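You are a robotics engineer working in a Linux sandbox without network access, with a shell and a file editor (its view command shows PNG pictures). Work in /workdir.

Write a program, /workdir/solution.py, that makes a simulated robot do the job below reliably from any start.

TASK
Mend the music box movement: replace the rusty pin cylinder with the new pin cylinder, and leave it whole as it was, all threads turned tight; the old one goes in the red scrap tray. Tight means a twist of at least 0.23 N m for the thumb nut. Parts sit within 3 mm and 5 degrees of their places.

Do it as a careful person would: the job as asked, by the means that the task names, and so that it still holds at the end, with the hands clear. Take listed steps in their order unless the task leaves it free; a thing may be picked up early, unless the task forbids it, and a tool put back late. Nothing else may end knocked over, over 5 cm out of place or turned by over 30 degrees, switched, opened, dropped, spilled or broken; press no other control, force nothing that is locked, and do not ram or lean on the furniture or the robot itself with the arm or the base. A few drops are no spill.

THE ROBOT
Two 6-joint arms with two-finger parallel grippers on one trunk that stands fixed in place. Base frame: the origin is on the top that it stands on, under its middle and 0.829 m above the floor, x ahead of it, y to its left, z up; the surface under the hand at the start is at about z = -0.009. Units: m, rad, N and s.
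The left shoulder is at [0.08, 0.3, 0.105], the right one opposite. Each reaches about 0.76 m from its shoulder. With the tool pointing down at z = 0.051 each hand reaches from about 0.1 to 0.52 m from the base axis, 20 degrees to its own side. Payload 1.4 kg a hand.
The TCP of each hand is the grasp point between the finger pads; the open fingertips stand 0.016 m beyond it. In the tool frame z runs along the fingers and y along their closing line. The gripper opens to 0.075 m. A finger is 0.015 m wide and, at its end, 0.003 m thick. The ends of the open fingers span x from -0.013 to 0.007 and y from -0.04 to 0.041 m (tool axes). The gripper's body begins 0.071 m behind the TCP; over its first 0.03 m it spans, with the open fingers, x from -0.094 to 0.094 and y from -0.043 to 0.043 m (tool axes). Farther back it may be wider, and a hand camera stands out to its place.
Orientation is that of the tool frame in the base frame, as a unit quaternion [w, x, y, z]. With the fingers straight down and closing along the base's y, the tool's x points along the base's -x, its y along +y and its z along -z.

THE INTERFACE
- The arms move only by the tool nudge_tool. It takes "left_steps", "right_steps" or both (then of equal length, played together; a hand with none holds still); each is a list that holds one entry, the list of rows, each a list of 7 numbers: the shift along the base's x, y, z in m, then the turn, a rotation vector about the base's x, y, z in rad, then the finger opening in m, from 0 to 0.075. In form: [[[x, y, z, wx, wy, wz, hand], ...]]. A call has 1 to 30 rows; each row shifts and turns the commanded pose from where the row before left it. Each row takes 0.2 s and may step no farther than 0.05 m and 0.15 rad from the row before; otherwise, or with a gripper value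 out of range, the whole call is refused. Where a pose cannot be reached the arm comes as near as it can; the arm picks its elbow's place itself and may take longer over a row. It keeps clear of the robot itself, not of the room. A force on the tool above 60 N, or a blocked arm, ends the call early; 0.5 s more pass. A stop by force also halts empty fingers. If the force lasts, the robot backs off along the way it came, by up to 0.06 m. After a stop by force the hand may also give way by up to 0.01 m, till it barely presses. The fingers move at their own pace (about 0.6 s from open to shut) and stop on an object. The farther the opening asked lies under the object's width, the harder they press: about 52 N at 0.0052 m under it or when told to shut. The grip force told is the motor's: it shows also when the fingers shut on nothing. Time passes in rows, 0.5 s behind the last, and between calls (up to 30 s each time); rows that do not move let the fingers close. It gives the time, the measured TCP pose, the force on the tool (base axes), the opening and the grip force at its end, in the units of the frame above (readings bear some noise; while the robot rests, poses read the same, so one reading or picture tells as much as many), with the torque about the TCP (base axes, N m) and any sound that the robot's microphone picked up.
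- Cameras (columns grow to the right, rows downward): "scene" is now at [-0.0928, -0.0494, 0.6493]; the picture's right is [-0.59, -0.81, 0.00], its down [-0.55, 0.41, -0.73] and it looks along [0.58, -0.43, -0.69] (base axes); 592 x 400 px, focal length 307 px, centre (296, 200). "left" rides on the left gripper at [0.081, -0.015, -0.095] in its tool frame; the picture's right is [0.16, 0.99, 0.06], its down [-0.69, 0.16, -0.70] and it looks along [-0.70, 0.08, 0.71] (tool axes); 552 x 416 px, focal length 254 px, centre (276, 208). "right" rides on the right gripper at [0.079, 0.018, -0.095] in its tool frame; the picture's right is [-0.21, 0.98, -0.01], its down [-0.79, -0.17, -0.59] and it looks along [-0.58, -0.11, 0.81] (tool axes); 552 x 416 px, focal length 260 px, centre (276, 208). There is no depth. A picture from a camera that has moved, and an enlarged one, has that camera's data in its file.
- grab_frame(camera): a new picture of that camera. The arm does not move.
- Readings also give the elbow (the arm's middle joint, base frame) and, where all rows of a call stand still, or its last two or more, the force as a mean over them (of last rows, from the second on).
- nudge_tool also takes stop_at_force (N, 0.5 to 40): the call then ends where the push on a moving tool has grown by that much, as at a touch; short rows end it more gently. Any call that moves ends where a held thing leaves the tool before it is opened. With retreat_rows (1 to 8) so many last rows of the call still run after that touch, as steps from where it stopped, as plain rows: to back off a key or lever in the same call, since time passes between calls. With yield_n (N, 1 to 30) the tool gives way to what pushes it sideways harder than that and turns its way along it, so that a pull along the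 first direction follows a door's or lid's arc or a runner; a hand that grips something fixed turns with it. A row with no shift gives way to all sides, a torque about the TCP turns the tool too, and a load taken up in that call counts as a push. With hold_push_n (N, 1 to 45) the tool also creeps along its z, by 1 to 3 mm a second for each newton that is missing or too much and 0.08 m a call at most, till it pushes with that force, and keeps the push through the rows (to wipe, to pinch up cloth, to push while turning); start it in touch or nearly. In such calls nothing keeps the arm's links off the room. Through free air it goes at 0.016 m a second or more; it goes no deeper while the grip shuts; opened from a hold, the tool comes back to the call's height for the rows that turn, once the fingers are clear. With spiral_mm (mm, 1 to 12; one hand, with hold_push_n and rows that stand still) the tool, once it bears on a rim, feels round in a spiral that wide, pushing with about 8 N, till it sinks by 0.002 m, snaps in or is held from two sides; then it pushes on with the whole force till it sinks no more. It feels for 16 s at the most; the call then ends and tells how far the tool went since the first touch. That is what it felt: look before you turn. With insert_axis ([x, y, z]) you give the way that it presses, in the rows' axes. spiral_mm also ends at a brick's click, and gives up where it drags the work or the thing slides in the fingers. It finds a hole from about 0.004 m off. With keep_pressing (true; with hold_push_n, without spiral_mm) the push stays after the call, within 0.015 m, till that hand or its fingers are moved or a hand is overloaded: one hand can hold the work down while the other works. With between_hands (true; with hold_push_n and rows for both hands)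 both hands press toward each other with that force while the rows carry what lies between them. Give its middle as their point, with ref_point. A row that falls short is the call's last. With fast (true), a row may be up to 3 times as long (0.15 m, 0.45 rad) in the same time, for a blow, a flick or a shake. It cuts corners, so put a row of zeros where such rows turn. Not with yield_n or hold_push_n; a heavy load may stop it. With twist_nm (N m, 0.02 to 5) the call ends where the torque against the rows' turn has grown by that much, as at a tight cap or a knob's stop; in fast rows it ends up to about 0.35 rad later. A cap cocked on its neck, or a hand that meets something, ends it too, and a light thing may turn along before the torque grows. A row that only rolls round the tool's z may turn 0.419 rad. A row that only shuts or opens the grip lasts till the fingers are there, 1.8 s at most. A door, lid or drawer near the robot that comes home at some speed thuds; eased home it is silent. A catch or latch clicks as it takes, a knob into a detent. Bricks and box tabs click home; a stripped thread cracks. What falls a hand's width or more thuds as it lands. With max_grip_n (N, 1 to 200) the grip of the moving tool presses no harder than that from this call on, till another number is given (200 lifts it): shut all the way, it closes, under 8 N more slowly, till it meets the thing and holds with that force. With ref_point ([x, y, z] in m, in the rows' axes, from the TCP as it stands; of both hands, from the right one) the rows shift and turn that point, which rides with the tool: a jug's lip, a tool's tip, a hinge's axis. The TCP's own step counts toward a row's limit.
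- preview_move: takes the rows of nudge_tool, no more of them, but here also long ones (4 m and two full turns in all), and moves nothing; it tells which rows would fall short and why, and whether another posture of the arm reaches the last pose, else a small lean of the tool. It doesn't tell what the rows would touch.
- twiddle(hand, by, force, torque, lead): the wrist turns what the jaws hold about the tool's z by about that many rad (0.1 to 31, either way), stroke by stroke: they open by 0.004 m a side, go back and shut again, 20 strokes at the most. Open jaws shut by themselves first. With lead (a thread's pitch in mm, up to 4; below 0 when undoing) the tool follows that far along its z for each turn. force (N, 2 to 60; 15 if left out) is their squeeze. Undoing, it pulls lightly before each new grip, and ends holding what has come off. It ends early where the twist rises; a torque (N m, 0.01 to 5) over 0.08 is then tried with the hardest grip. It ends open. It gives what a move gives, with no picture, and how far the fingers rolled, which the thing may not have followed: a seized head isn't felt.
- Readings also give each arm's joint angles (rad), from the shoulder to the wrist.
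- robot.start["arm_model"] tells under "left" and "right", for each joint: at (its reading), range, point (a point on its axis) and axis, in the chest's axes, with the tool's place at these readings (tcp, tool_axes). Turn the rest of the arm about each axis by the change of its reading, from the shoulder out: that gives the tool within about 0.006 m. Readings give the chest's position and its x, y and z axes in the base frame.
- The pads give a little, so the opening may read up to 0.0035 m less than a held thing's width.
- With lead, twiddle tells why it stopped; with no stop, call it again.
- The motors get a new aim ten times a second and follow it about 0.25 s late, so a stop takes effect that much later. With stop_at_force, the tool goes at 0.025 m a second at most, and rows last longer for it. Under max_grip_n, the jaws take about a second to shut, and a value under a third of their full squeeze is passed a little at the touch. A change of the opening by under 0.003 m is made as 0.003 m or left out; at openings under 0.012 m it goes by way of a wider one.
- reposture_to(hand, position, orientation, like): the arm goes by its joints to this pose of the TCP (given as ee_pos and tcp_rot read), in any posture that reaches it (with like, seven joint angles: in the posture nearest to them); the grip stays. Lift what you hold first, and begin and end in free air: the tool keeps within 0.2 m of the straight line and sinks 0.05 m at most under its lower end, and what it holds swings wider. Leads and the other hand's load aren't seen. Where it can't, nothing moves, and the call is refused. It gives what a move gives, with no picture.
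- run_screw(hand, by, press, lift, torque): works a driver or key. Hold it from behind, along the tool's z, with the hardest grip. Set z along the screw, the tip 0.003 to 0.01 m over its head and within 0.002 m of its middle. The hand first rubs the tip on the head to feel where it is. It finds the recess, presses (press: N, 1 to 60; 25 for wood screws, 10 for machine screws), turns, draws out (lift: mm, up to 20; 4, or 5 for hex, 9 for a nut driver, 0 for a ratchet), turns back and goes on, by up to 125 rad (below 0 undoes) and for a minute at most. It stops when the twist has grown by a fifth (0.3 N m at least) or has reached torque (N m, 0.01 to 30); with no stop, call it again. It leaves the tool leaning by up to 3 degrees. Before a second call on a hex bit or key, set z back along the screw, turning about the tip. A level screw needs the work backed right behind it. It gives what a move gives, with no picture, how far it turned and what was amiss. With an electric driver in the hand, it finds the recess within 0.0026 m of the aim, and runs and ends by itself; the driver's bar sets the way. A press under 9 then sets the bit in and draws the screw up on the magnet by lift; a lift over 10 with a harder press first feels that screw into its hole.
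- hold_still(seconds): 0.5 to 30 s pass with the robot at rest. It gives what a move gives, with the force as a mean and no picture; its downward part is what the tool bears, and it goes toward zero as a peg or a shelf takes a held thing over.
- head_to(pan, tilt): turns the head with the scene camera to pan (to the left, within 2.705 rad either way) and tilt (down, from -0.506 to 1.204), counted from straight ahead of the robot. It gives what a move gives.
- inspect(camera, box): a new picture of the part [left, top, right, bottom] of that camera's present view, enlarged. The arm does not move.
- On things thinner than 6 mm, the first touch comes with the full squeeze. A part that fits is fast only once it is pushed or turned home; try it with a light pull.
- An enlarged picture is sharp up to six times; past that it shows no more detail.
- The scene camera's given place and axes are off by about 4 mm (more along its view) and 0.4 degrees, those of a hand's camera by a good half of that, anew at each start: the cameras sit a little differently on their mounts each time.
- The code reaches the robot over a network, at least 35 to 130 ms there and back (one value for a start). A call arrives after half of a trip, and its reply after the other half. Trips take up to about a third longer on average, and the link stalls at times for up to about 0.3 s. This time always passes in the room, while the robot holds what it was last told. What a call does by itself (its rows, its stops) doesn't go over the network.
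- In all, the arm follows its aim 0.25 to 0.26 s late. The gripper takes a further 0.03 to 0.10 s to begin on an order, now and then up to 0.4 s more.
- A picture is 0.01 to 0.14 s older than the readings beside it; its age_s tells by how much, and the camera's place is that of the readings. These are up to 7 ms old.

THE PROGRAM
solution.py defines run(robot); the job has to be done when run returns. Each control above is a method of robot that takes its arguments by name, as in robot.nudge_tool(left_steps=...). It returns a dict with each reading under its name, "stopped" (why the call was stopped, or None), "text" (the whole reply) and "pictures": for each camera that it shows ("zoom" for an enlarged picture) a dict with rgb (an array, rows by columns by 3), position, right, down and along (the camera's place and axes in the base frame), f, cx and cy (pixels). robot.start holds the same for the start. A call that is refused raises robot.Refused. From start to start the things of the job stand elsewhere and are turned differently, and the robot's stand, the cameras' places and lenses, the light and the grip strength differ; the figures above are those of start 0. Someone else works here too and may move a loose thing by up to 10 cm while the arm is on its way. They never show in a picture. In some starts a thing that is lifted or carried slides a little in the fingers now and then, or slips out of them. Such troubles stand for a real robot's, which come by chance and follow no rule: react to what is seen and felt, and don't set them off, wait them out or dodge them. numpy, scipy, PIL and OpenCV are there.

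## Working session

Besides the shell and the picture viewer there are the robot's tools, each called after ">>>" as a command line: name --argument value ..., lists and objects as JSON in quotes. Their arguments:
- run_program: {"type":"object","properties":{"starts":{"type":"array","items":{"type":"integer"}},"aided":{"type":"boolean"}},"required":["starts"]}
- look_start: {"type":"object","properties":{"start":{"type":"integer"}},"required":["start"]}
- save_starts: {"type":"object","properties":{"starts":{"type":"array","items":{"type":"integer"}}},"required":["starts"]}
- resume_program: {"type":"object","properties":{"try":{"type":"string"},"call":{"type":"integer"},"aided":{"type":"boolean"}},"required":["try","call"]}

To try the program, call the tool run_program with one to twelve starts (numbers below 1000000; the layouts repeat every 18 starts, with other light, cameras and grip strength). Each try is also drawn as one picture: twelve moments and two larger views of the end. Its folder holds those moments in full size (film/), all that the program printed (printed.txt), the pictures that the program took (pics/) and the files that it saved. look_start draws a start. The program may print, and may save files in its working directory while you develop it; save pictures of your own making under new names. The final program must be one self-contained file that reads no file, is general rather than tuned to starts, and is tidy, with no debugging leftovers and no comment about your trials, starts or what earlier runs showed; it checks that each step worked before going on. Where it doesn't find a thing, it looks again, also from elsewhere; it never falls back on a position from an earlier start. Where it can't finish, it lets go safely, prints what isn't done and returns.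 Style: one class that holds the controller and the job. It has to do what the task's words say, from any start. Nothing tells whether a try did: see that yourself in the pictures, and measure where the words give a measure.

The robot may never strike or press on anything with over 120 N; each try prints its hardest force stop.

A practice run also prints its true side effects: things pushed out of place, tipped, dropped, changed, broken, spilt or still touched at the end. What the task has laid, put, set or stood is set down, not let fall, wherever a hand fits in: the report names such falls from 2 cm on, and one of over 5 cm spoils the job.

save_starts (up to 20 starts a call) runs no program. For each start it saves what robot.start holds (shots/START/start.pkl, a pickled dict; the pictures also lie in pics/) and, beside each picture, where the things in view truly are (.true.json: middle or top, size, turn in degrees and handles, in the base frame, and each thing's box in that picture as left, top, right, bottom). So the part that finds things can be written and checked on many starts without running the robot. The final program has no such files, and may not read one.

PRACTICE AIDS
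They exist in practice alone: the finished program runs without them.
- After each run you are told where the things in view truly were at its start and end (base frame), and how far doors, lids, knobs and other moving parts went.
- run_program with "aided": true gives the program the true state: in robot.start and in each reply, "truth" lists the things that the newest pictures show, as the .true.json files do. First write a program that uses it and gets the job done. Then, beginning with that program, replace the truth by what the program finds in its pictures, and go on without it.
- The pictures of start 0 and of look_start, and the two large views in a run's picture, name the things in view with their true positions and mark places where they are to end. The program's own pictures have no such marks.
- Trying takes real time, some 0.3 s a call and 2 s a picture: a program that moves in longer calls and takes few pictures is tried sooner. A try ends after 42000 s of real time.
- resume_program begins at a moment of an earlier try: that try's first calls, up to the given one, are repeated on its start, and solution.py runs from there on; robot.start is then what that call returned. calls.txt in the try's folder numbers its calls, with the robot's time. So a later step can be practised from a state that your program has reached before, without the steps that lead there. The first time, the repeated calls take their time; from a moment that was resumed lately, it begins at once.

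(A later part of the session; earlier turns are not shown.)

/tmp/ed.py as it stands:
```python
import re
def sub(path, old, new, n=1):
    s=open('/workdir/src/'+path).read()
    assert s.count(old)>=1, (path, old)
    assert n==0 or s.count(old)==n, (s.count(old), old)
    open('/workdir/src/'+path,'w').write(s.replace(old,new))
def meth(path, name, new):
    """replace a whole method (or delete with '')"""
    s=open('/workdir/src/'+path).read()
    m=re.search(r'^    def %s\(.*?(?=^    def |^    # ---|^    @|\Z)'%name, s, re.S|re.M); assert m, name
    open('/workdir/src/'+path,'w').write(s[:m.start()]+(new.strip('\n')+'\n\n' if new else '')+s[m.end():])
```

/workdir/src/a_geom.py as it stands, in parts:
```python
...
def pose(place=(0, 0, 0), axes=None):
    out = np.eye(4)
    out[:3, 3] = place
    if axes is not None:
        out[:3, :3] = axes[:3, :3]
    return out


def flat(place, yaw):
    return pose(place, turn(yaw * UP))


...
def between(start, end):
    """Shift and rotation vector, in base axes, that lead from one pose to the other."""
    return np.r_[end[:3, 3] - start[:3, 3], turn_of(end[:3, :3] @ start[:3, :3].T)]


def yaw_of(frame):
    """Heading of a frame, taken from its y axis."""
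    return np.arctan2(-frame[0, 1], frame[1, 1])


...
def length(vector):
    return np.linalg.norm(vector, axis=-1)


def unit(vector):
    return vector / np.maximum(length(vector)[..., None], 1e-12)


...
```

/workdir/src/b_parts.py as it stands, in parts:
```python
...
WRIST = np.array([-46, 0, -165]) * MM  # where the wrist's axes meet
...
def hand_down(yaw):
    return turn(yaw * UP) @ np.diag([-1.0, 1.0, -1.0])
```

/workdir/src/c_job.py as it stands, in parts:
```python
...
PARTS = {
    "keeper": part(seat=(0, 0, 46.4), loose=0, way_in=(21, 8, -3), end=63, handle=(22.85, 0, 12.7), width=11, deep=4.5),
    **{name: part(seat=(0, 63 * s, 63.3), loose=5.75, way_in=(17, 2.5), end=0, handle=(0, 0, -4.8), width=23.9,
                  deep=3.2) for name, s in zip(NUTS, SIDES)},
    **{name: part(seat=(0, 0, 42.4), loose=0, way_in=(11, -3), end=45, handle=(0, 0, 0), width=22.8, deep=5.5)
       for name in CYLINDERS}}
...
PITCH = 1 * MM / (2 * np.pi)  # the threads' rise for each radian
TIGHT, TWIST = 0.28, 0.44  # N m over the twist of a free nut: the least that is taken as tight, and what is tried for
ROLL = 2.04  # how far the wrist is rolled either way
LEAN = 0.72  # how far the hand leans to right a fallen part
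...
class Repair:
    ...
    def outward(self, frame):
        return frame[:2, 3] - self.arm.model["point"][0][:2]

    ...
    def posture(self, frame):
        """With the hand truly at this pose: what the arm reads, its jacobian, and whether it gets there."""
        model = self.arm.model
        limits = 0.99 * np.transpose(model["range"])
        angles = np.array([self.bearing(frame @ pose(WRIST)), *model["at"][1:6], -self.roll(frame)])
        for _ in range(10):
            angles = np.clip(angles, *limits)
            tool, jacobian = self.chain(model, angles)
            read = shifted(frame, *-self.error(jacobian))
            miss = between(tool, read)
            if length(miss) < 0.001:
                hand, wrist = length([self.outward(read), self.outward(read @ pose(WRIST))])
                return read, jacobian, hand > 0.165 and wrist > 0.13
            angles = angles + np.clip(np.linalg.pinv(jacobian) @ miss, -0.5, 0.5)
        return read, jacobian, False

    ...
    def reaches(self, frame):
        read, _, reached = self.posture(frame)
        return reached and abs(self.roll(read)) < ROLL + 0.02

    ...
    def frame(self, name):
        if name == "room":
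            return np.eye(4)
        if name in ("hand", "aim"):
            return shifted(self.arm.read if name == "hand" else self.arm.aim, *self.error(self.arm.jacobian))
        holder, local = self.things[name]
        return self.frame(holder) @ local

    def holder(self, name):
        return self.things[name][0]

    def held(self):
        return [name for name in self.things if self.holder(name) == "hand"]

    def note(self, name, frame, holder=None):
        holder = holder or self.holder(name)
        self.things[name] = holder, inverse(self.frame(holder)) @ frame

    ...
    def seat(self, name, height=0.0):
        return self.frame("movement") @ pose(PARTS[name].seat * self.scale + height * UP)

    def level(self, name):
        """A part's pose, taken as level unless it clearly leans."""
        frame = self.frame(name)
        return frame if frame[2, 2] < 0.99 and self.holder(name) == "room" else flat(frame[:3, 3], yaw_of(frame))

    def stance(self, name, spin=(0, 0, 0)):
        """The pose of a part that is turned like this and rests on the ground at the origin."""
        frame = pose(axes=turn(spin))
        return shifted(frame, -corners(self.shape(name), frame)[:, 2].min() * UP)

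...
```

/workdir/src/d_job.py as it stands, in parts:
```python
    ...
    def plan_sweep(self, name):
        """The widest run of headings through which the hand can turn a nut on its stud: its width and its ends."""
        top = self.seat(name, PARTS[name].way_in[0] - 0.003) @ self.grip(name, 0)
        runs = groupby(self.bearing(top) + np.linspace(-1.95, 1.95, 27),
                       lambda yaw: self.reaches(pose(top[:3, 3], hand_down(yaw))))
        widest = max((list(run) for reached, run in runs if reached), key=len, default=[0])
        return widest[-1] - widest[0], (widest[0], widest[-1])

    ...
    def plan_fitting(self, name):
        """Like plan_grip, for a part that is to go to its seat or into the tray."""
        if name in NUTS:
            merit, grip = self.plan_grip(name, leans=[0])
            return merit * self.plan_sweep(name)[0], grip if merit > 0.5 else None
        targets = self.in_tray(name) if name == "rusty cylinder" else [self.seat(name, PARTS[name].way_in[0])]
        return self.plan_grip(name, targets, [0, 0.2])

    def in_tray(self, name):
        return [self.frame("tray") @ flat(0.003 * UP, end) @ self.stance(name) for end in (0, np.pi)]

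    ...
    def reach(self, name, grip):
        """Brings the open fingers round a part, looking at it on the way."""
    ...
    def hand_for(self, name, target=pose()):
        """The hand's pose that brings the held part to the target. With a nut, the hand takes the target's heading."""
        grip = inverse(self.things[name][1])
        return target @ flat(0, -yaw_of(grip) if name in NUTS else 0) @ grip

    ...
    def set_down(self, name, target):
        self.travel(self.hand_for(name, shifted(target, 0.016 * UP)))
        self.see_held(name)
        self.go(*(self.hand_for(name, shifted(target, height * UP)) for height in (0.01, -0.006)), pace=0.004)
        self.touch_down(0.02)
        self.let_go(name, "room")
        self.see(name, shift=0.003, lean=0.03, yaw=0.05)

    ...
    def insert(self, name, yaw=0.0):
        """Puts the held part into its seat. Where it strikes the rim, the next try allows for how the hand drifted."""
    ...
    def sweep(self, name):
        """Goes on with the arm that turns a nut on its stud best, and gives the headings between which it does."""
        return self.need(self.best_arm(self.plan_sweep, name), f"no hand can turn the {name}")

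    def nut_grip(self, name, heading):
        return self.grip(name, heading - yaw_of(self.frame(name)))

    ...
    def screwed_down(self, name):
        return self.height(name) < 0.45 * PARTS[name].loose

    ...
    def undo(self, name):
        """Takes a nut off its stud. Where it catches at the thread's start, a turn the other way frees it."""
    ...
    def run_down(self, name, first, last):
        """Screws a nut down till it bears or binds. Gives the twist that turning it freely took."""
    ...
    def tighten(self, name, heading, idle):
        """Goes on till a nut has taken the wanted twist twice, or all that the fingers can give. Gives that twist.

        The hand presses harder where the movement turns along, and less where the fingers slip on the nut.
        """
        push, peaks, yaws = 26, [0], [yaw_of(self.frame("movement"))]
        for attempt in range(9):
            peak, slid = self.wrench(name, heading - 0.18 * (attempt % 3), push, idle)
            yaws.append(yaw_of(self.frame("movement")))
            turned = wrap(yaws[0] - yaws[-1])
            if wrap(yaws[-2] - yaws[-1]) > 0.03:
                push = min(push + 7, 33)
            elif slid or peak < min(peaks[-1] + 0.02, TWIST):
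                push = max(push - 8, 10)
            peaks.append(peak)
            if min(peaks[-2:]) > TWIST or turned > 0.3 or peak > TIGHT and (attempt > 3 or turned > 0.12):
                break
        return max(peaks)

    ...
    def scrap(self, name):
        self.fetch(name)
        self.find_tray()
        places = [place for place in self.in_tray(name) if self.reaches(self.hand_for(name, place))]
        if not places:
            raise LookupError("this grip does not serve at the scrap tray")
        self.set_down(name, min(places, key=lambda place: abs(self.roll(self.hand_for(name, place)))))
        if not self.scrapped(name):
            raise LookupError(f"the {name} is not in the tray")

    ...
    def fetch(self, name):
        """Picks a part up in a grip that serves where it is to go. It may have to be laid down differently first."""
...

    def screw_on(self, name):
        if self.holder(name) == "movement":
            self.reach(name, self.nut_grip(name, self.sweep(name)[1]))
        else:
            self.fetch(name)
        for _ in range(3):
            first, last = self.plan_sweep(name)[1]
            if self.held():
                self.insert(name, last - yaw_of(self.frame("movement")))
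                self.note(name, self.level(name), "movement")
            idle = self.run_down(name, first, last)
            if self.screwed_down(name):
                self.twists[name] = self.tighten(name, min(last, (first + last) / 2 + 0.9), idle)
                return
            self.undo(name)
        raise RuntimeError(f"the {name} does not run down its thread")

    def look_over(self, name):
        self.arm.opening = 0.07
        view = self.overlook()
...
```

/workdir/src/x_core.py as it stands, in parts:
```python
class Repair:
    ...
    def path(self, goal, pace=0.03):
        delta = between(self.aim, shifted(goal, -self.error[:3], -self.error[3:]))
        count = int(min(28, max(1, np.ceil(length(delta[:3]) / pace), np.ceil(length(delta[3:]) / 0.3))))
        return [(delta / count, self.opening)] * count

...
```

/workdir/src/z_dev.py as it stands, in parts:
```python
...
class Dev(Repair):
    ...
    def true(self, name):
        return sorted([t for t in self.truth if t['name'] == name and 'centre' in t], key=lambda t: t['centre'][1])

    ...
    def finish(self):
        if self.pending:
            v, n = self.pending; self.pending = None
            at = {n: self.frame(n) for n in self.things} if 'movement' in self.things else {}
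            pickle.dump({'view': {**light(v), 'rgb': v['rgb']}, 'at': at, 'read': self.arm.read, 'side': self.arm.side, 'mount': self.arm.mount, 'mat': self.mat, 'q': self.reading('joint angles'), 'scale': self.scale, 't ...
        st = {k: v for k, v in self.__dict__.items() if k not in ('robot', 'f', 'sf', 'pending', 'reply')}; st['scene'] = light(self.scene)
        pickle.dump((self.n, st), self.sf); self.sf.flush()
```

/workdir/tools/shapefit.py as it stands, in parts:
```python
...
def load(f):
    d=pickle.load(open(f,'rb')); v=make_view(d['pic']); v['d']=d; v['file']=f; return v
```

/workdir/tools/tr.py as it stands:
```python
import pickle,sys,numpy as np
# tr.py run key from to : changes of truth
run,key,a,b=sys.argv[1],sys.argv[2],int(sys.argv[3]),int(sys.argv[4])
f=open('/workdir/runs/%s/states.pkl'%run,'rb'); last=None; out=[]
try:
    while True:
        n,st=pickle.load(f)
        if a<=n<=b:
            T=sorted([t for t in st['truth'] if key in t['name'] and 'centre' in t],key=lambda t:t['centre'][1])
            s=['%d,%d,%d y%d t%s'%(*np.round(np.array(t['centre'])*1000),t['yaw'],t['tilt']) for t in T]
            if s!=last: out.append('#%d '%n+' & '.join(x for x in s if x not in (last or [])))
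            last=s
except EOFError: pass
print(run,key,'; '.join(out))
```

```bash
cd /workdir && ./lgs 056_start114 189 212 200; ./lgs 056_start114 308 331 200; ls runs/056_start114 runs/056_start114/film; grep -n "WRIST\|TIPS =" src/a_geom.py src/b_parts.py
```

```text
#189 keeper [-0.3 -1.3 0.4] [-0.1 0.9 -0.1] S0.80 hand [18.4 0.7 56.1]
TRUE new p [307 -372 24] y-101 t0; beari [261 -174 11] y-97 t0; thumb [285 -84 8] y-66 t0; thumb [237 -161 8] y135 t0; rusty [350 -178 43] y-97 t0;
===== 3 scrap rusty cylinder after call 189
 #190 r=[79.3 -6 19.3] [4.4 0.3 90.1] n10 op36 -> [352.6 -183.1 88.8] [0.5 2 83.2] F [-1 -1 2] Mz 0.0 op 36.0 0 
#191 movement [-0.2 2.6 -0.2] [0.3 -0.3 0.4] S0.77 hand [-3 3.1 87.7]
rusty cy [0 0.1 -0.1] [0 0 0.1] S0.78 hand [-3.2 2.7 47.1]
 #192 r=[-0.8 2.1 -30.4] [0.3 -0.3 0.5] n13 op36 -> [350.1 -180.4 52.1] [0.3 2.7 84.4] F [2 0 0] Mz 0.05 op 36.0 0 
#193 rusty cy [-0.2 0 0.5] [0 0 -0.2] S0.76 hand [-1 -0.6 10.2]
 #194 g40 r=[0 0 0] [0 0 0] n1 op0 -> [350.6 -180.9 52] [0.2 2.7 84.3] F [-2 0 0] Mz 0.01 op 21.1 37 
 #195 r=[0.1 0 13] [0 0 0] n9 op0 -> [349.8 -181.5 61.4] [0.1 3.3 84.2] F [-4 -2 -2] Mz -0.01 op 21.1 36 
#196 rusty cy [0 -0.9 -0.5] [-0.1 0.1 -0.1] S0.78 hand [-1.2 0 10.4]
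 #197 r=[-91.7 -177.1 49.9] [-2.9 0.8 -99.1] n10 op0 -> [259.8 -357.9 115.5] [1.7 1.6 -13.9] F [2 0 1] Mz 0.03 op 21.1 36 
#198 tray 0 []
#199 tray 6 [array([211.4 -343.5 -11  77.7 150.5])]
LookupError: this grip does not serve at the scrap tray
parking rusty cylinder [0 -20] gap 4.0 0 lean 0 yaw 14
 #200 r=[21.6 88.4 -2.5] [3.3 -1.3 120.6] n10 op0 -> [283.3 -269.7 113.4] [0.9 2.3 105.2] F [2 0 0] Mz -0.07 op 21.1 37 
#201 rusty cy [0 0.1 -0.1] [0.1 0.1 0] S0.81 hand [-1.3 0 10.5]
#202 board [0.4 -0.3 0.3] [0 0 -0.1] S0.83 hand [-19.5 -5.5 113.3]
tray 0 []
parking rusty cylinder [0 -20] gap 4.0 0 lean 0 yaw 14
 #203 r=[-0.1 -0.5 -72.9] [-0.1 -0.1 -0.1] n5 op0 -> [283 -269.1 43.5] [1 1.9 105.3] F [1 0 1] Mz -0.07 op 21.1 37 
#204 rusty cy [0 0 0] [0 0.1 0] S0.80 hand [-1.3 0 10.5]
 #205 r=[-0.2 0 -22] [0 -0.1 0] n6 op0 -> [281.2 -270 22.1] [0.8 2.2 105.2] F [0 2 4] Mz -0.05 op 21.1 36 
 #206 r=[0 0 -4] [0 0 0] n1 op0 -> [281.2 -269.6 21.9] [0.8 2.2 105.4] F [2 1 6] Mz -0.01 op 21.1 37 
 #207 r=[1.1 0 8.2] [0.1 0 -0.6] n2 op36 -> [278.1 -270.7 22.3] [0.5 2.9 105.2] F [-1 0 0] Mz 0.02 op 36.0 0 
 #208 r=[0.2 0.1 29.9] [0 0 0] n3 op36 -> [279.4 -270.1 48.7] [0.6 2.7 105.2] F [1 0 -1] Mz 0.04 op 36.0 0 
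#209 rusty cy [-0.3 0.6 -0.7] [-1.8 -0.5 0.1] S0.79 hand [-1.6 -1.9 37.8]
 #210 r=[-3.7 13.3 2.3] [-6.8 3.6 -179.8] n17 op36 -> [279.3 -256.4 60.8] [1.3 1.6 -74.3] F [1 1 3] Mz 0.03 op 36.0 0 
#211 rusty cy [-0.1 -2.1 -0.5] [-0.3 -0.1 -0.3] S0.74 hand [-10.9 -2.3 47.3]
 #212 r=[-0.2 -2 -30.5] [0 0 -0.3] n13 op36 -> [279.6 -256.8 34.8] [2 1.2 -74.7] F [-2 -2 8] Mz 0.0 op 35.7 0 
#308 rusty cy [-0.7 0.2 0] [1.6 0.3 0.1] S0.75 hand [-11.6 -1.4 39]
 #309 r=[-1.3 0.1 -1.1] [-9.7 -2.2 0.6] n7 op36 -> [289.5 -305.4 56.1] [1.2 2.4 105.7] F [-1 1 2] Mz 0.0 op 35.7 0 
#310 rusty cy [1.1 0.6 -0.1] [0.6 0.2 0.3] S0.75 hand [-15.7 0.9 45.3]
 #311 r=[0.9 0.6 -30] [0 0 0.3] n13 op36 -> [288.7 -305.7 22.2] [0.9 2.7 105.8] F [-1 0 -2] Mz 0.0 op 35.7 0 
#312 rusty cy [-0.4 -0.8 0] S0.67 hand [-15.9 0.4 10.8]
 #313 r=[-0.1 -0.9 -0.1] [0 0 -0.1] n12 op36 -> [289.8 -305.5 21.8] [0.8 2.8 106.1] F [0 0 0] Mz 0.06 op 35.7 0 
 #314 r=[-0.6 -0.7 0.1] [0 -0.1 -0.2] n12 op36 -> [289.1 -307 22.2] [0.9 2.7 105.9] F [-1 1 0] Mz 0.01 op 35.7 0 
#315 rusty cy [0.3 -0.5 0.1] [0 0 -0.2] S0.67 hand [-16.8 0.1 11.1]
 #316 g40 r=[0 0 0] [0 0 0] n1 op0 -> [289.1 -306.8 22.2] [0.9 2.7 105.9] F [-1 0 0] Mz 0.03 op 20.7 37 
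 #317 r=[0.1 0 13] [0 0 0] n9 op0 -> [286.7 -307.5 31.7] [0.7 3.5 105.9] F [-1 1 -2] Mz -0.01 op 20.7 37 
#318 rusty cy [0 1.2 -1.6] [0.8 0.1 0.2] S0.69 hand [-18.2 -0.2 12.4]
 #319 r=[-31 -52.1 80.7] [-5 2.5 -121.4] n12 op0 -> [255.6 -358.1 115] [2 2.7 -15.3] F [-2 3 -3] Mz 0.06 op 20.7 37 
#320 tray 6 [array([207.8 -348.9 -8.6 73.4 147.5])]
 #321 r=[-46.7 -9 -69.4] [2.8 0.4 98.3] n10 op0 -> [211.7 -367.3 48.9] [-0.4 2.7 82.1] F [0 0 2] Mz -0.01 op 20.7 37 
#322 rusty cy [0.1 0.3 -1.2] [-1.9 0.2 0] S0.74 hand [-18.5 -0.2 13.6]
 #323 r=[-0.1 -0.3 -21.4] [2 -0.3 -0.1] n6 op0 -> [212.4 -369.5 28.9] [0.8 2.9 82.4] F [1 0 3] Mz -0.01 op 20.7 37 
 #324 r=[0 0 -4] [0 0 0] n1 op0 -> [212.6 -369.2 28.7] [1 2.9 82.6] F [-1 0 10] Mz 0.06 op 20.7 37 
 #325 r=[1.3 -0.9 7.6] [-0.3 0 0] n2 op36 -> [212.2 -369.4 28.8] [0.8 2.9 82.6] F [0 0 0] Mz 0.01 op 35.7 0 
 #326 r=[0.2 0 30] [0 0 0] n3 op36 -> [210.8 -368.7 54.9] [0.9 3.4 82.8] F [-1 -1 -2] Mz 0.05 op 35.7 0 
#327 rusty cy [-0.9 -0.4 1.8] [1.3 -0.2 0.4] S0.71 hand [-17.6 -2 37.8]
 #328 r=[43.8 5.5 57.2] [-4.1 1.8 -99.7] n9 op70 -> [253.2 -363 116.3] [1.7 3 -16.8] F [-3 1 -1] Mz 0.01 op 69.7 0 
#329 tray 6 [array([208  -349  -8.6 73.6 147.6])]
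#330 rusty cy [0.7 -0.8 0.1] [1.1 0 -0.2] S0.69 hand [37.7 -0.1 97.4]
TRUE new p [307 -371 24] y-101 t0; beari [262 -174 11] y-97 t0; thumb [285 -83 8] y-66 t0; thumb [237 -160 8] y135 t0; rusty [214 -355 18] y82 t4;
===== 4 put_in new cylinder after call 330
 #331 r=[54.9 -2 -0.3] [0 0 3.6] n4 op70 -> [307.6 -367.5 115.9] [1.6 2.7 -13.7] F [-4 0 -2] Mz 0.04 op 69.7 0 
runs/056_start114:
calls.txt
film
film.png
log.txt
pics
printed.txt
solution.py
states.pkl
v003.pkl
v004.pkl
v005.pkl
v008.pkl
v009.pkl
v011.pkl
v013.pkl
v015.pkl
v016.pkl
v018.pkl
v021.pkl
v026.pkl
v029.pkl
v033.pkl
v037.pkl
v041.pkl
v045.pkl
v049.pkl
v053.pkl
v057.pkl
v061.pkl
v065.pkl
v069.pkl
v073.pkl
v077.pkl
v082.pkl
v083.pkl
v085.pkl
v086.pkl
v088.pkl
v092.pkl
v094.pkl
v097.pkl
v100.pkl
v105.pkl
v107.pkl
v111.pkl
v113.pkl
v117.pkl
v121.pkl
v125.pkl
v129.pkl
v133.pkl
v137.pkl
v141.pkl
v145.pkl
v149.pkl
v153.pkl
v157.pkl
v162.pkl
v163.pkl
v165.pkl
v166.pkl
v168.pkl
v172.pkl
v174.pkl
v177.pkl
v180.pkl
v182.pkl
v183.pkl
v185.pkl
v189.pkl
v191.pkl
v193.pkl
v196.pkl
v198.pkl
v199.pkl
v201.pkl
v202.pkl
v204.pkl
v209.pkl
v211.pkl
v213.pkl
v217.pkl
v221.pkl
v225.pkl
v229.pkl
v233.pkl
v238.pkl
v240.pkl
v242.pkl
v244.pkl
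v246.pkl
v250.pkl
v253.pkl
v255.pkl
v256.pkl
v258.pkl
v259.pkl
v261.pkl
v266.pkl
v268.pkl
v271.pkl
v274.pkl
v276.pkl
v277.pkl
v279.pkl
v280.pkl
v282.pkl
v287.pkl
v289.pkl
v292.pkl
v295.pkl
v297.pkl
v298.pkl
v300.pkl
v301.pkl
v303.pkl
v308.pkl
v310.pkl
v312.pkl
v315.pkl
v318.pkl
v320.pkl
v322.pkl
v327.pkl
v329.pkl
v330.pkl
v332.pkl
v333.pkl
v335.pkl
v337.pkl
v339.pkl
v342.pkl
v344.pkl
v345.pkl
v347.pkl
v348.pkl
v350.pkl
v351.pkl
v353.pkl
v354.pkl
v356.pkl
v357.pkl
v360.pkl
v362.pkl
v364.pkl
v366.pkl
v369.pkl
v371.pkl
v372.pkl
v374.pkl
v375.pkl
v378.pkl
v379.pkl
v381.pkl
v382.pkl
v384.pkl
v385.pkl
v388.pkl
v390.pkl
v393.pkl
v396.pkl
v398.pkl
v399.pkl
v402.pkl
v403.pkl
v405.pkl
v406.pkl
v408.pkl
v409.pkl
v411.pkl
v412.pkl
v414.pkl
v415.pkl
v417.pkl
v418.pkl
v420.pkl
v421.pkl
v423.pkl
v424.pkl
v427.pkl
v429.pkl
v433.pkl
v437.pkl
v441.pkl
v445.pkl
v449.pkl
v453.pkl
v457.pkl
v461.pkl
v467.pkl
v468.pkl
v470.pkl
v479.pkl
v480.pkl
v482.pkl
v488.pkl
v489.pkl
v491.pkl
v493.pkl
v499.pkl
v501.pkl
v504.pkl
v507.pkl
v509.pkl
v510.pkl
v512.pkl
v513.pkl
v515.pkl
v516.pkl
v519.pkl
v523.pkl
v527.pkl
v531.pkl
v535.pkl
v539.pkl
v543.pkl
v547.pkl
v551.pkl
v556.pkl
v557.pkl
v560.pkl
v569.pkl
v570.pkl
v573.pkl
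v579.pkl
v581.pkl
v582.pkl
v583.pkl
v585.pkl
v589.pkl
v591.pkl

runs/056_start114/film:
00_0s.png
01_32s.png
02_78s.png
03_110s.png
04_174s.png
05_250s.png
06_359s.png
07_496s.png
08_686s.png
09_809s.png
10_949s.png
11_1083s.png
src/b_parts.py:33:TIPS = np.array([-1.5, 0, 16]) * MM  # the middle of the fingertips in the tool's axes
src/b_parts.py:34:WRIST = np.array([-46, 0, -165]) * MM  # where the wrist's axes meet
```

```bash
cd /workdir && cat src/z_dev.py; cat exp_full.py; cat mk.sh final.sh
```

```text
# ================================================================ development harness
import pickle, time, sys, traceback, copy
np.set_printoptions(precision=1, suppress=True, linewidth=200)


def light(v):
    return {k: x for k, x in v.items() if k not in ('tones', 'maps', 'rgb')}


class Spy:
    def __init__(self, robot, job):
        self._r, self._j, self.start, self.Refused = robot, job, robot.start, robot.Refused

    def __getattr__(self, name):
        def call(**kw):
            j = self._j
            j.finish()
            j.n += 1
            try:
                r = getattr(self._r, name)(**kw)
            except Exception as e:
                j.log('  #%d REFUSED' % j.n, name, e); raise
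            new = r.get('truth') or []; j.truth = [t for t in j.truth or [] if t['name'] not in {u['name'] for u in new}] + new
            if name == 'grab_frame': j.pending = (make_view(r['pictures'][kw['camera']]), j.n)
            h = j.arm.side
            if h + '_ee_pos' in r:
                kw = dict(kw); kw.pop('fast', 0)
                if h + '_steps' in kw:
                    a = np.array(kw.pop(h + '_steps')[0]); s = a[:, :6].sum(0)
                    kw[h[0]] = '%s %s n%d op%.0f' % (np.round(s[:3] * 1000, 1), np.round(np.degrees(s[3:]), 1), len(a), a[-1, 6] * 1000)
                extra = [l for l in r['text'].split('\n') if not l.startswith(('left_', 'right_', 'chest', 'head', 'time', 'stopped in', 'right joints', 'left joints'))]
                w, x, y, z = r[h + '_tcp_rot']; R = Rotation.from_quat([x, y, z, w]).as_matrix() @ hand_down(0).T
                j.log('  #%d' % j.n, name.replace('nudge_tool', ''), *['%s=%s' % (k[:5], round(v, 2) if isinstance(v, float) else v) for k, v in kw.items()], '-> t%d' % r['time'], np.array(r[h + '_ee_pos']) * 1000,
                      np.round(Rotation.from_matrix(R).as_euler('zyx', degrees=True)[::-1], 1), 'F', np.round(r[h + '_ft_force']).astype(int), 'Mz', r[h + '_moment'][2], 'op %.1f' % (r[h + '_opening'] * 1000), int(r[h + '_grip_force']),
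                      (r['stopped'] or '').replace('; the commanded pose is now the measured one', '; RESET'), extra or '')
            return r
        return call


class Dev(Repair):
    done, until, blocked, twists = 0, None, [], {}

    def mark(self, step, name):
        self.tell(('cylinder', 'keeper', 'nut')); self.log('=====', self.done, step.__name__, name, 'after call', self.n)

    def __init__(self, robot, resume=None):
        self.f, self.sf, self.n, self.pending, self.truth = open('log.txt', 'w'), open('states.pkl', 'wb'), 0, None, robot.start.get('truth')
        if resume:
            self.robot = Spy(robot, self)
            with open('../%s/states.pkl' % resume[0], 'rb') as f:
                while True:
                    n, st = pickle.load(f)
                    if n == resume[1]: break
            self.__dict__.update(st)
            self.take(self.robot.hold_still(seconds=0.5))
        else:
            super().__init__(Spy(robot, self))
            for a in self.arms.values(): a.lens = light(a.lens)

    def log(self, *a):
        print(*a, file=self.f, flush=True)

    def look(self, *a, **k):
        v = super().look(*a, **k); self.pending = (v, self.n); print('#%d' % self.n, end=' ', file=self.f); return v

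    def true(self, name):
        return sorted([t for t in self.truth if t['name'] == name and 'centre' in t], key=lambda t: t['centre'][1])

    def tell(self, keys=('cylinder', 'keeper', 'nut', 'movement', 'board')):
        if self.truth: self.log('TRUE', *['%s %s y%d t%s;' % (t['name'][:5], np.array(t['centre']) * 1000, t['yaw'], t['tilt']) for t in self.truth if 'centre' in t and any(k in t['name'] for k in keys)])

    def finish(self):
        if self.pending:
            v, n = self.pending; self.pending = None
            at = {n: self.frame(n) for n in self.things} if 'movement' in self.things else {}
            pickle.dump({'view': {**light(v), 'rgb': v['rgb']}, 'at': at, 'read': self.arm.read, 'side': self.arm.side, 'mount': self.arm.mount, 'mat': self.mat, 'q': self.reading('joint angles'), 'scale': self.scale, 'tool': self.frame('hand'), 'opening': self.reading('opening'), 'truth': self.truth, 'tray': self.tray}, open('v%03d.pkl' % n, 'wb'))
        st = {k: v for k, v in self.__dict__.items() if k not in ('robot', 'f', 'sf', 'pending', 'reply')}; st['scene'] = light(self.scene)
        pickle.dump((self.n, st), self.sf); self.sf.flush()
def run(robot):
    j=Dev(robot)
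    try:
        j.work(); j.tell()
        if j.done==10:
            name=NUTS[1]; a,b=j.sweep(name); h=max(a,(a+b)/2-.3); j.reach(name,j.nut_grip(name,h)); j.bear_down(name,h,20); M=[]
            for _ in range(10): j.play(j.rolls(0.025)); M.append(j.reading('moment')[2])
            j.log('LOOSEN',M); j.let_up(name); j.travel(j.arm.home)
    finally: j.finish()
#!/bin/bash
cd /workdir; cat src/a_geom.py src/b_parts.py src/c_job.py src/d_job.py src/z_dev.py exp.py > solution.py; python3 -m py_compile solution.py; date
#!/bin/bash
# builds the final, self-contained solution.py
cd /workdir; python3 - <<'PY'
text = ''.join(open('src/%s.py' % n).read() for n in ('a_geom', 'b_parts', 'c_job', 'd_job'))
out = []
for line in text.split('\n'):
    if line.endswith('# DEV'): continue
    if line.endswith('# DEV1'): line = line[4:-len('  # DEV1')]
    out.append(line)
head = open('src/head.txt').read()
open('solution.py', 'w').write(head + '\n'.join(out).rstrip('\n') + '\n\n\ndef run(robot):\n    Repair(robot).work()\n')
PY
python3 -m py_compile solution.py; grep -nE "DEV|self\.log|traceback|pickle|open\(" solution.py; wc solution.py; date
```

```bash
cd /workdir && cat > exp.py <<'E'
def run(robot):
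    j=Dev(robot, resume=('056_start114',199))
    try:
        print(j.arm.model['point'][0], j.arm.model['range'])
        sh=np.array(j.arm.model['point'][0][:2]); d=unit(j.frame('tray')[:2,3]-sh); b=np.arctan2(d[1],d[0])
        for roll in (-1.9,-1.5,0,1.5,1.9):
            for r in (0.17,0.16,0.15,0.14,0.13,0.12):
                g=pose((*(sh+r*d),0.028),hand_down(b+roll))
                mid=pose((*(sh+r*d),0.11),hand_down(b+roll))
                rows=[between(j.arm.aim,mid),between(mid,g)]
                t=robot.preview_move(right_steps=[[[*map(float,x),0.0] for x in rows]])['text']
                print(roll,r,j.reaches(g),round(float(length(j.outward(g@pose(WRIST)))),3),t[:260].replace('\n',' | '))
    finally: j.finish()
E
./mk.sh
```

```text
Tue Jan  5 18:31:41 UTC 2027
```

>>> resume_program --try "056_start114" --call 199 --aided true

```text
start 114: the simulator could not run this start; take another
```

```bash
cd /workdir && ls runs | tail -3; cat > exp.py <<'E'
def run(robot):
    j=Dev(robot)
    try:
        print(j.arm.model['point'][0], j.arm.model['range'])
        sh=np.array(j.arm.model['point'][0][:2]); d=unit(np.array([0.211,-0.343])-sh); b=np.arctan2(d[1],d[0])
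        for roll in (-1.9,-1.5,0,1.5,1.9):
            for r in (0.17,0.16,0.15,0.14,0.13,0.12):
                g=pose((*(sh+r*d),0.028),hand_down(b+roll))
                mid=pose((*(sh+r*d),0.11),hand_down(b+roll))
                rows=[between(j.arm.aim,mid),between(mid,g)]
                t=robot.preview_move(right_steps=[[[*map(float,x),0.0] for x in rows]])['text']
                print(roll,r,j.reaches(g),round(float(length(j.outward(g@pose(WRIST)))),3),t[:260].replace('\n',' | '))
    finally: j.finish()
E
./mk.sh
```

```text
056_start122
056_start124
057_start114
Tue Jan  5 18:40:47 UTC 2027
```

>>> run_program --starts '[114]' --aided true

```text
start 114: the program ran to its end; ended at 2 s after 30 calls; force stops 0; side effects: none; picture: runs/058_start114/film.png
truly, at the start (base frame, m): new pin cylinder middle [0.306, -0.371, 0.024], turned -101.0 degrees; bearing keeper middle [0.357, -0.177, 0.056], turned -97.0 degrees; thumb nut middle [0.356, -0.115, 0.058], turned 25.0 degrees; thumb nut middle [0.341, -0.236, 0.058], turned -151.0 degrees; rusty pin cylinder middle [0.349, -0.176, 0.043], turned -97.0 degrees; red scrap tray top [0.216, -0.351, 0.006], turned -101.0 degrees; hair dryer switch middle [0.417, 0.248, 0.042], turned to -0.0 degrees (shut 0.0, open 50.0); hair dryer middle [0.394, 0.219, 0.03], turned -101.0 degrees; nail lamp button middle [0.504, -0.317, 0.103], slid to -0.0 (shut 0.0, open 0.003); hot roller middle [0.435, 0.302, 0.024], turned 79.0 degrees; nail lamp middle [0.495, -0.259, 0.047], turned -101.0 degrees; music box movement middle [0.344, -0.175, 0.032], turned -97.0 degrees; repair board middle [0.283, -0.249, 0.011], turned -101.0 degrees; roller heater switch middle [0.494, 0.108, 0.022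], turned to -0.0 degrees (shut 0.0, open 50.0); roller heater lid middle [0.577, 0.168, 0.096], turned to -0.0 degrees (shut 0.0, open 95.0); toothbrush charger middle [0.485, -0.441, 0.011], turned -101.0 degrees
truly, at the end (base frame, m): new pin cylinder middle [0.306, -0.371, 0.024], turned -101.0 degrees; bearing keeper middle [0.357, -0.177, 0.056], turned -97.0 degrees; thumb nut middle [0.356, -0.115, 0.058], turned 25.0 degrees; thumb nut middle [0.341, -0.236, 0.058], turned -151.0 degrees; rusty pin cylinder middle [0.349, -0.176, 0.043], turned -97.0 degrees; red scrap tray top [0.216, -0.351, 0.006], turned -101.0 degrees; hair dryer switch middle [0.417, 0.248, 0.042], turned to -0.0 degrees (shut 0.0, open 50.0); hair dryer middle [0.394, 0.219, 0.03], turned -101.0 degrees; nail lamp button middle [0.504, -0.317, 0.103], slid to -0.0 (shut 0.0, open 0.003); hot roller middle [0.435, 0.302, 0.024], turned 79.0 degrees; nail lamp middle [0.495, -0.259, 0.047], turned -101.0 degrees; music box movement middle [0.344, -0.175, 0.032], turned -97.0 degrees; repair board middle [0.283, -0.249, 0.011], turned -101.0 degrees; roller heater switch middle [0.494, 0.108, 0.022], turned to -0.0 degrees (shut 0.0, open 50.0); roller heater lid middle [0.577, 0.168, 0.096], turned to -0.0 degrees (shut 0.0, open 95.0); toothbrush charger middle [0.485, -0.441, 0.011], turned -101.0 degrees
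truly, parts that move: hair dryer switch turns from 0 (shut) to 50 (open) degrees: -0 at the start, -0 to -0 on the way, -0 at the end; nail lamp button slides from 0 (shut) to 3 (open) mm: -0 at the start, -0 to -0 on the way, -0 at the end; roller heater switch turns from 0 (shut) to 50 (open) degrees: -0 at the start, -0 to -0 on the way, -0 at the end; roller heater lid turns from 0 (shut) to 95 (open) degrees: -0 at the start, -0 to -0 on the way, -0 at the end
4, 0.07, 0.0] rad about the base axes)
0 0.15 False 0.196 right hand would fall short: row 2 (row 2: the arm would meet the robot's body; short by 0.029 m and 0.0 rad; no clear posture reaches the last pose from here; it does with the tool turned by [-0.244, 0.07, 0.0] rad about the base axes)
0 0.14 False 0.186 right hand would fall short: row 2 (row 2: the arm would meet the robot's body; short by 0.041 m and 0.0 rad; no clear posture reaches the last pose from here; it does with the tool turned by [-0.122, 0.227, 0.0] rad about the base axes)
0 0.13 False 0.176 right hand would fall short: row 2 (row 2: the arm would meet the robot's body; short by 0.05 m and 0.0 rad; no clear posture reaches the last pose from here; it does with the tool turned by [-0.122, 0.227, 0.0] rad about the base axes)
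0 0.12 False 0.166 right hand would fall short: row 2 (row 2: the arm would meet the robot's body; short by 0.059 m and 0.0 rad; no clear posture reaches the last pose from here; it does with the tool turned by [-0.262, 0.454, 0.0] rad about the base axes)
1.5 0.17 True 0.179 every row is in reach
1.5 0.16 False 0.17 every row is in reach
1.5 0.15 False 0.16 every row is in reach
1.5 0.14 False 0.15 every row is in reach
1.5 0.13 False 0.141 right hand would fall short: row 2 (row 2: the arm would meet the robot's body; short by 0.012 m and 0.0 rad; another posture of the arm reaches the last pose)
1.5 0.12 False 0.132 right hand would fall short: row 2 (row 2: the arm would meet the robot's body; short by 0.051 m and 0.0 rad; no clear posture reaches the last pose from here; it does with the tool turned by [-0.105, 0.244, 0.0] rad about the base axes)
1.9 0.17 True 0.161 every row is in reach
1.9 0.16 False 0.152 every row is in reach
1.9 0.15 False 0.142 every row is in reach
1.9 0.14 False 0.132 right hand would fall short: row 2 (row 2: the arm would meet the robot's body; short by 0.019 m and 0.0 rad; another posture of the arm reaches the last pose)
1.9 0.13 False 0.123 right hand would fall short: row 2 (row 2: the arm would meet the robot's body; short by 0.051 m and 0.0 rad; no clear posture reaches the last pose from here; it does with the tool turned by [-0.192, 0.175, 0.0] rad about the base axes)
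1.9 0.12 False 0.114 right hand would fall short: row 2 (row 2: the arm would meet the robot's body; short by 0.074 m and 0.0 rad; no clear posture reaches the last pose from here; it does with the tool turned by [-0.384, 0.349, 0.0] rad about the base axes)
```

```bash
cd /workdir && cut -c1-170 runs/058_start114/printed.txt | head -16; python3 - <<'E'
import glob,json,numpy as np,re
# tray place relative to the right shoulder in all saved starts
rows=[]
for f in sorted(glob.glob('shots/*/pics/*scene.true.json')):
    t=json.load(open(f)); t=t if isinstance(t,list) else t.get('things',t)
    for o in t:
        if 'tray' in o['name']:
            p=o.get('top') or o.get('centre'); rows.append((int(f.split('/')[1]),np.round(p,3).tolist(),o.get('yaw'),round(float(np.hypot(p[0]-.06,p[1]+.3)),3)))
for r in sorted(rows,key=lambda r:r[3])[:12]: print(r)
print(len(rows))
E
```

```text
[0.06, -0.3, -0.0409] [[-2.58309, 3.01942], [-1.53589, 2.05949], [0.0, 0.0], [0.03491, 3.05433], [-1.53589, 1.53589], [0.03491, 3.10669], [-2.05949, 2.05949]]
-1.9 0.17 True 0.161 every row is in reach
-1.9 0.16 False 0.152 every row is in reach
-1.9 0.15 False 0.142 every row is in reach
-1.9 0.14 False 0.132 right hand would fall short: row 2 (row 2: the arm would meet the robot's body; short by 0.026 m and 0.0 rad; another posture of the arm reaches the
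-1.9 0.13 False 0.123 right hand would fall short: row 2 (row 2: the arm would meet the robot's body; short by 0.051 m and 0.0 rad; no clear posture reaches the last pose
-1.9 0.12 False 0.114 right hand would fall short: row 2 (row 2: the arm would meet the robot's body; short by 0.073 m and 0.0 rad; no clear posture reaches the last pose
-1.5 0.17 True 0.179 every row is in reach
-1.5 0.16 False 0.17 every row is in reach
-1.5 0.15 False 0.16 every row is in reach
-1.5 0.14 False 0.15 every row is in reach
-1.5 0.13 False 0.141 right hand would fall short: row 2 (row 2: the arm would meet the robot's body; short by 0.026 m and 0.0 rad; no clear posture reaches the last pose
-1.5 0.12 False 0.132 right hand would fall short: row 2 (row 2: the arm would meet the robot's body; short by 0.055 m and 0.0 rad; no clear posture reaches the last pose
0 0.17 True 0.216 every row is in reach
0 0.16 False 0.206 right hand would fall short: row 2 (row 2: the arm would meet the robot's body; short by 0.005 m and 0.0 rad; no clear posture reaches the last pose fr
0 0.15 False 0.196 right hand would fall short: row 2 (row 2: the arm would meet the robot's body; short by 0.029 m and 0.0 rad; no clear posture reaches the last pose fr
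(24, [0.216, -0.351, 0.006], -101.0, 0.164)
(6, [0.216, -0.351, 0.006], -101.0, 0.164)
(12, [0.247, -0.359, 0.009], -95.0, 0.196)
(12, [0.247, -0.359, 0.013], -95.0, 0.196)
(30, [0.247, -0.359, 0.009], -95.0, 0.196)
(30, [0.247, -0.359, 0.013], -95.0, 0.196)
(23, [0.269, -0.292, 0.006], -92.0, 0.209)
(23, [0.269, -0.292, 0.01], -92.0, 0.209)
(5, [0.269, -0.292, 0.006], -92.0, 0.209)
(5, [0.269, -0.292, 0.01], -92.0, 0.209)
(11, [0.277, -0.292, 0.007], -91.0, 0.217)
(11, [0.277, -0.292, 0.011], -91.0, 0.217)
52
```

```bash
cd /workdir && cat > exp.py <<'E'
def run(robot):
    j=Dev(robot)
    try:
        sh=np.array(j.arm.model['point'][0][:2])
        for b in (-0.8,-0.3,0.3,0.8):
          d=np.array([np.cos(b),np.sin(b)])
          for z in (0.015,0.11):
            out=[]
            for roll in (0,0.4,-0.4,0.8,-0.8,1.0,1.2,-1.2,1.6,2.0):
                for r in np.arange(0.135,0.2,0.005):
                    g=pose((*(sh+r*d),z),hand_down(b+roll))
                    mid=pose((*(sh+(r+.04)*d),0.11),hand_down(b+roll))
                    rows=[between(j.arm.aim,mid),between(mid,g)]
                    t=robot.preview_move(right_steps=[[[*map(float,x),0.03] for x in rows]])['text']
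                    if 'every row' in t: break
                out.append('%.1f:%d'%(roll,round(r*1000)))
            print(b,z,*out)
    finally: j.finish()
E
./mk.sh
```

```text
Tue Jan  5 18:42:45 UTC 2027
```

>>> run_program --starts '[114]' --aided true

```text
start 114: the program ran to its end; ended at 8 s after 148 calls; force stops 0; side effects: none; picture: runs/059_start114/film.png
truly, at the start (base frame, m): new pin cylinder middle [0.306, -0.371, 0.024], turned -101.0 degrees; bearing keeper middle [0.357, -0.177, 0.056], turned -97.0 degrees; thumb nut middle [0.356, -0.115, 0.058], turned 25.0 degrees; thumb nut middle [0.341, -0.236, 0.058], turned -151.0 degrees; rusty pin cylinder middle [0.349, -0.176, 0.043], turned -97.0 degrees; red scrap tray top [0.216, -0.351, 0.006], turned -101.0 degrees; hair dryer switch middle [0.417, 0.248, 0.042], turned to -0.0 degrees (shut 0.0, open 50.0); hair dryer middle [0.394, 0.219, 0.03], turned -101.0 degrees; nail lamp button middle [0.504, -0.317, 0.103], slid to -0.0 (shut 0.0, open 0.003); hot roller middle [0.435, 0.302, 0.024], turned 79.0 degrees; nail lamp middle [0.495, -0.259, 0.047], turned -101.0 degrees; music box movement middle [0.344, -0.175, 0.032], turned -97.0 degrees; repair board middle [0.283, -0.249, 0.011], turned -101.0 degrees; roller heater switch middle [0.494, 0.108, 0.022], turned to -0.0 degrees (shut 0.0, open 50.0); roller heater lid middle [0.577, 0.168, 0.096], turned to -0.0 degrees (shut 0.0, open 95.0); toothbrush charger middle [0.485, -0.441, 0.011], turned -101.0 degrees
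truly, at the end (base frame, m): new pin cylinder middle [0.306, -0.371, 0.024], turned -101.0 degrees; bearing keeper middle [0.357, -0.177, 0.056], turned -97.0 degrees; thumb nut middle [0.356, -0.115, 0.058], turned 25.0 degrees; thumb nut middle [0.341, -0.236, 0.058], turned -151.0 degrees; rusty pin cylinder middle [0.349, -0.176, 0.043], turned -97.0 degrees; red scrap tray top [0.216, -0.351, 0.006], turned -101.0 degrees; hair dryer switch middle [0.417, 0.248, 0.042], turned to -0.0 degrees (shut 0.0, open 50.0); hair dryer middle [0.394, 0.219, 0.03], turned -101.0 degrees; nail lamp button middle [0.504, -0.317, 0.103], slid to -0.0 (shut 0.0, open 0.003); hot roller middle [0.435, 0.302, 0.024], turned 79.0 degrees; nail lamp middle [0.495, -0.259, 0.047], turned -101.0 degrees; music box movement middle [0.344, -0.175, 0.032], turned -97.0 degrees; repair board middle [0.283, -0.249, 0.011], turned -101.0 degrees; roller heater switch middle [0.494, 0.108, 0.022], turned to -0.0 degrees (shut 0.0, open 50.0); roller heater lid middle [0.577, 0.168, 0.096], turned to -0.0 degrees (shut 0.0, open 95.0); toothbrush charger middle [0.485, -0.441, 0.011], turned -101.0 degrees
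truly, parts that move: hair dryer switch turns from 0 (shut) to 50 (open) degrees: -0 at the start, -0 to -0 on the way, -0 at the end; nail lamp button slides from 0 (shut) to 3 (open) mm: -0 at the start, -0 to -0 on the way, -0 at the end; roller heater switch turns from 0 (shut) to 50 (open) degrees: -0 at the start, -0 to -0 on the way, -0 at the end; roller heater lid turns from 0 (shut) to 95 (open) degrees: -0 at the start, -0 to -0 on the way, -0 at the end
-0.8 0.015 0.0:165 0.4:165 -0.4:135 0.8:135 -0.8:135 1.0:135 1.2:135 -1.2:140 1.6:135 2.0:145
-0.8 0.11 0.0:135 0.4:135 -0.4:135 0.8:135 -0.8:135 1.0:135 1.2:135 -1.2:135 1.6:135 2.0:135
-0.3 0.015 0.0:165 0.4:165 -0.4:135 0.8:135 -0.8:135 1.0:135 1.2:135 -1.2:135 1.6:135 2.0:145
-0.3 0.11 0.0:135 0.4:135 -0.4:135 0.8:135 -0.8:135 1.0:135 1.2:135 -1.2:135 1.6:135 2.0:135
0.3 0.015 0.0:165 0.4:165 -0.4:135 0.8:135 -0.8:135 1.0:135 1.2:135 -1.2:135 1.6:135 2.0:145
0.3 0.11 0.0:135 0.4:135 -0.4:135 0.8:135 -0.8:135 1.0:135 1.2:135 -1.2:135 1.6:135 2.0:135
0.8 0.015 0.0:165 0.4:165 -0.4:135 0.8:140 -0.8:135 1.0:140 1.2:140 -1.2:135 1.6:155 2.0:165
0.8 0.11 0.0:135 0.4:135 -0.4:135 0.8:135 -0.8:135 1.0:135 1.2:135 -1.2:135 1.6:135 2.0:135
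```

```bash
cd /workdir && python3 - <<'E'
import sys; sys.path.insert(0,'tools')
from ed import *
sub('c_job.py','''                return read, jacobian, hand > 0.165 and wrist > 0.13
''','''                return read, jacobian, hand > (0.15 if abs(angles[6]) > 0.8 else 0.165) and wrist > 0.13
''')
sub('d_job.py','''        targets = self.in_tray(name) if name == "rusty cylinder" else [self.seat(name, PARTS[name].way_in[0])]
''','''        targets = self.in_tray(name, 0.005) if name == "rusty cylinder" else [self.seat(name, PARTS[name].way_in[0])]
''')
meth('d_job.py','in_tray','''    def in_tray(self, name, aside):
        """The ways for a cylinder to lie in the tray, so far to either side of its middle."""
        return [self.frame("tray") @ flat((side * aside, 0, 0.003), end) @ self.stance(name)
                for side in SIDES for end in (0, np.pi)]
''')
sub('d_job.py','''        places = [place for place in self.in_tray(name) if self.reaches(self.hand_for(name, place))]
        if not places:
            raise LookupError("this grip does not serve at the scrap tray")
        self.set_down(name, min(places, key=lambda place: abs(self.roll(self.hand_for(name, place)))))
''','''        places = [(place, abs(self.roll(self.hand_for(name, place))) + 50 * aside) for aside in (0, 0.005, 0.01)
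                  for place in self.in_tray(name, aside) if self.reaches(self.hand_for(name, place))]
        if not places:
            raise LookupError("this grip does not serve at the scrap tray")
        self.set_down(name, min(places, key=second)[0])
''')
sub('d_job.py','''        The hand presses harder where the movement turns along, and less where the fingers slip on the nut.
        """''','''        The hand presses harder where the movement turns along, and less where the fingers slip on the nut. It leaves
        off where the nut turns out to be running freely still.
        """''')
sub('d_job.py','''            if min(peaks[-2:]) > TWIST or turned > 0.3 or peak > TIGHT and (attempt > 3 or turned > 0.12):
                break
''','''            tight = min(peaks[-2:]) > TWIST or peak > TIGHT and (attempt > 3 or turned > 0.12)
            if tight or turned > 0.3 or attempt and max(peaks) < FREE:
                break
''')
meth('d_job.py','screw_on','''    def screw_on(self, name):
        if self.holder(name) == "movement":
            self.reach(name, self.nut_grip(name, self.sweep(name)[1]))
        else:
            self.fetch(name)
        for _ in range(5):
            first, last = self.plan_sweep(name)[1]
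            if self.held():
                self.insert(name, last - yaw_of(self.frame("movement")))
                self.note(name, self.level(name), "movement")
            idle = self.run_down(name, first, last)
            if not self.screwed_down(name):
                self.undo(name)
                continue
            self.twists[name] = self.tighten(name, min(last, (first + last) / 2 + 0.9), idle)
            if self.twists[name] > FREE:
                return
        raise RuntimeError(f"the {name} does not run down its thread")
''')
sub('c_job.py','''TIGHT, TWIST = 0.28, 0.44  # N m over the twist of a free nut: the least that is taken as tight, and what is tried for
''','''# N m over a nut's idle twist: under what it still runs freely, the least that is taken as tight, and what is tried for
FREE, TIGHT, TWIST = 0.13, 0.28, 0.44
''')
E
grep -n "def patches" -A22 src/a_geom.py; grep -n "def open_box" -A10 src/b_parts.py; cp exp_full.py exp.py; ./mk.sh
```

```text
449:def patches(view, mask, height):
450-    """The mask's patches laid on a level plane: pose, width and length of the oblong round each, and its area."""
451-    mask = cv2.morphologyEx(np.uint8(mask), cv2.MORPH_OPEN, np.ones((2, 2)))
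452-    found = []
453-    for contour in cv2.findContours(mask, cv2.RETR_EXTERNAL, cv2.CHAIN_APPROX_SIMPLE)[0]:
454-        if cv2.arcLength(contour, True) > 80:
455-            hull = cv2.convexHull(np.float32(on_level(view, contour[:, 0], height)[:, :2]))
456-            middle, size, angle = cv2.minAreaRect(hull)
457-            yaw = wrap(np.radians(angle) + (size[0] > size[1]) * np.pi / 2, np.pi)
458-            found.append((flat((*middle, height), yaw), *sorted(size), cv2.contourArea(hull)))
459-    return found
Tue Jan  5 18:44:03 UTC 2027
```

```bash
cd /workdir && python3 tools/tr.py 056_start101 music 0 700 | tr ';' '\n' | awk '{print $1,$2,$3,$4}' | tr '\n' ';' | cut -c1-3500; echo; ./lg 056_start101 | grep "====="
```

```text
056_start101 music #0 ;#10 367,-90,33 y-95 t0;#56 367,-91,33 y-95 t0;#126 368,-91,33 y-95 t0;#133 367,-91,33 y-95 t0;#137 368,-91,33 y-95 t0;#145 367,-91,33 y-95 t0;#153 368,-91,33 y-95 t0;#156 368,-92,33 y-95 t0;#291 368,-91,33 y-95 t0;#294 366,-89,33 y-97 t0;#309 365,-89,33 y-97 t0;#333 364,-89,33 y-97 t0;#344 365,-89,33 y-97 t0;#348 364,-89,33 y-97 t0;#350 364,-89,33 y-98 t0;#366 363,-89,33 y-98 t0;#410 365,-92,33 y-102 t0;#428 364,-92,33 y-102 t0;#449 363,-92,33 y-102 t0;#457 364,-92,33 y-102 t0;#464 364,-93,33 y-102 t0;#476 363,-93,33 y-102 t0;#481 364,-93,33 y-102 t0;#494 365,-92,33 y-104 t0;#514 365,-92,33 y-103 t0;#516 365,-93,33 y-103 t0;

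===== 0 lay_aside key side nut after call 13
===== 1 lay_aside far side nut after call 90
===== 2 lay_aside keeper after call 167
===== 3 scrap rusty cylinder after call 186
===== 4 put_in new cylinder after call 205
===== 5 put_in keeper after call 237
===== 6 screw_on far side nut after call 269
===== 7 screw_on key side nut after call 369
===== 8 check_on rusty cylinder after call 496
===== 9 look_over movement after call 499
```

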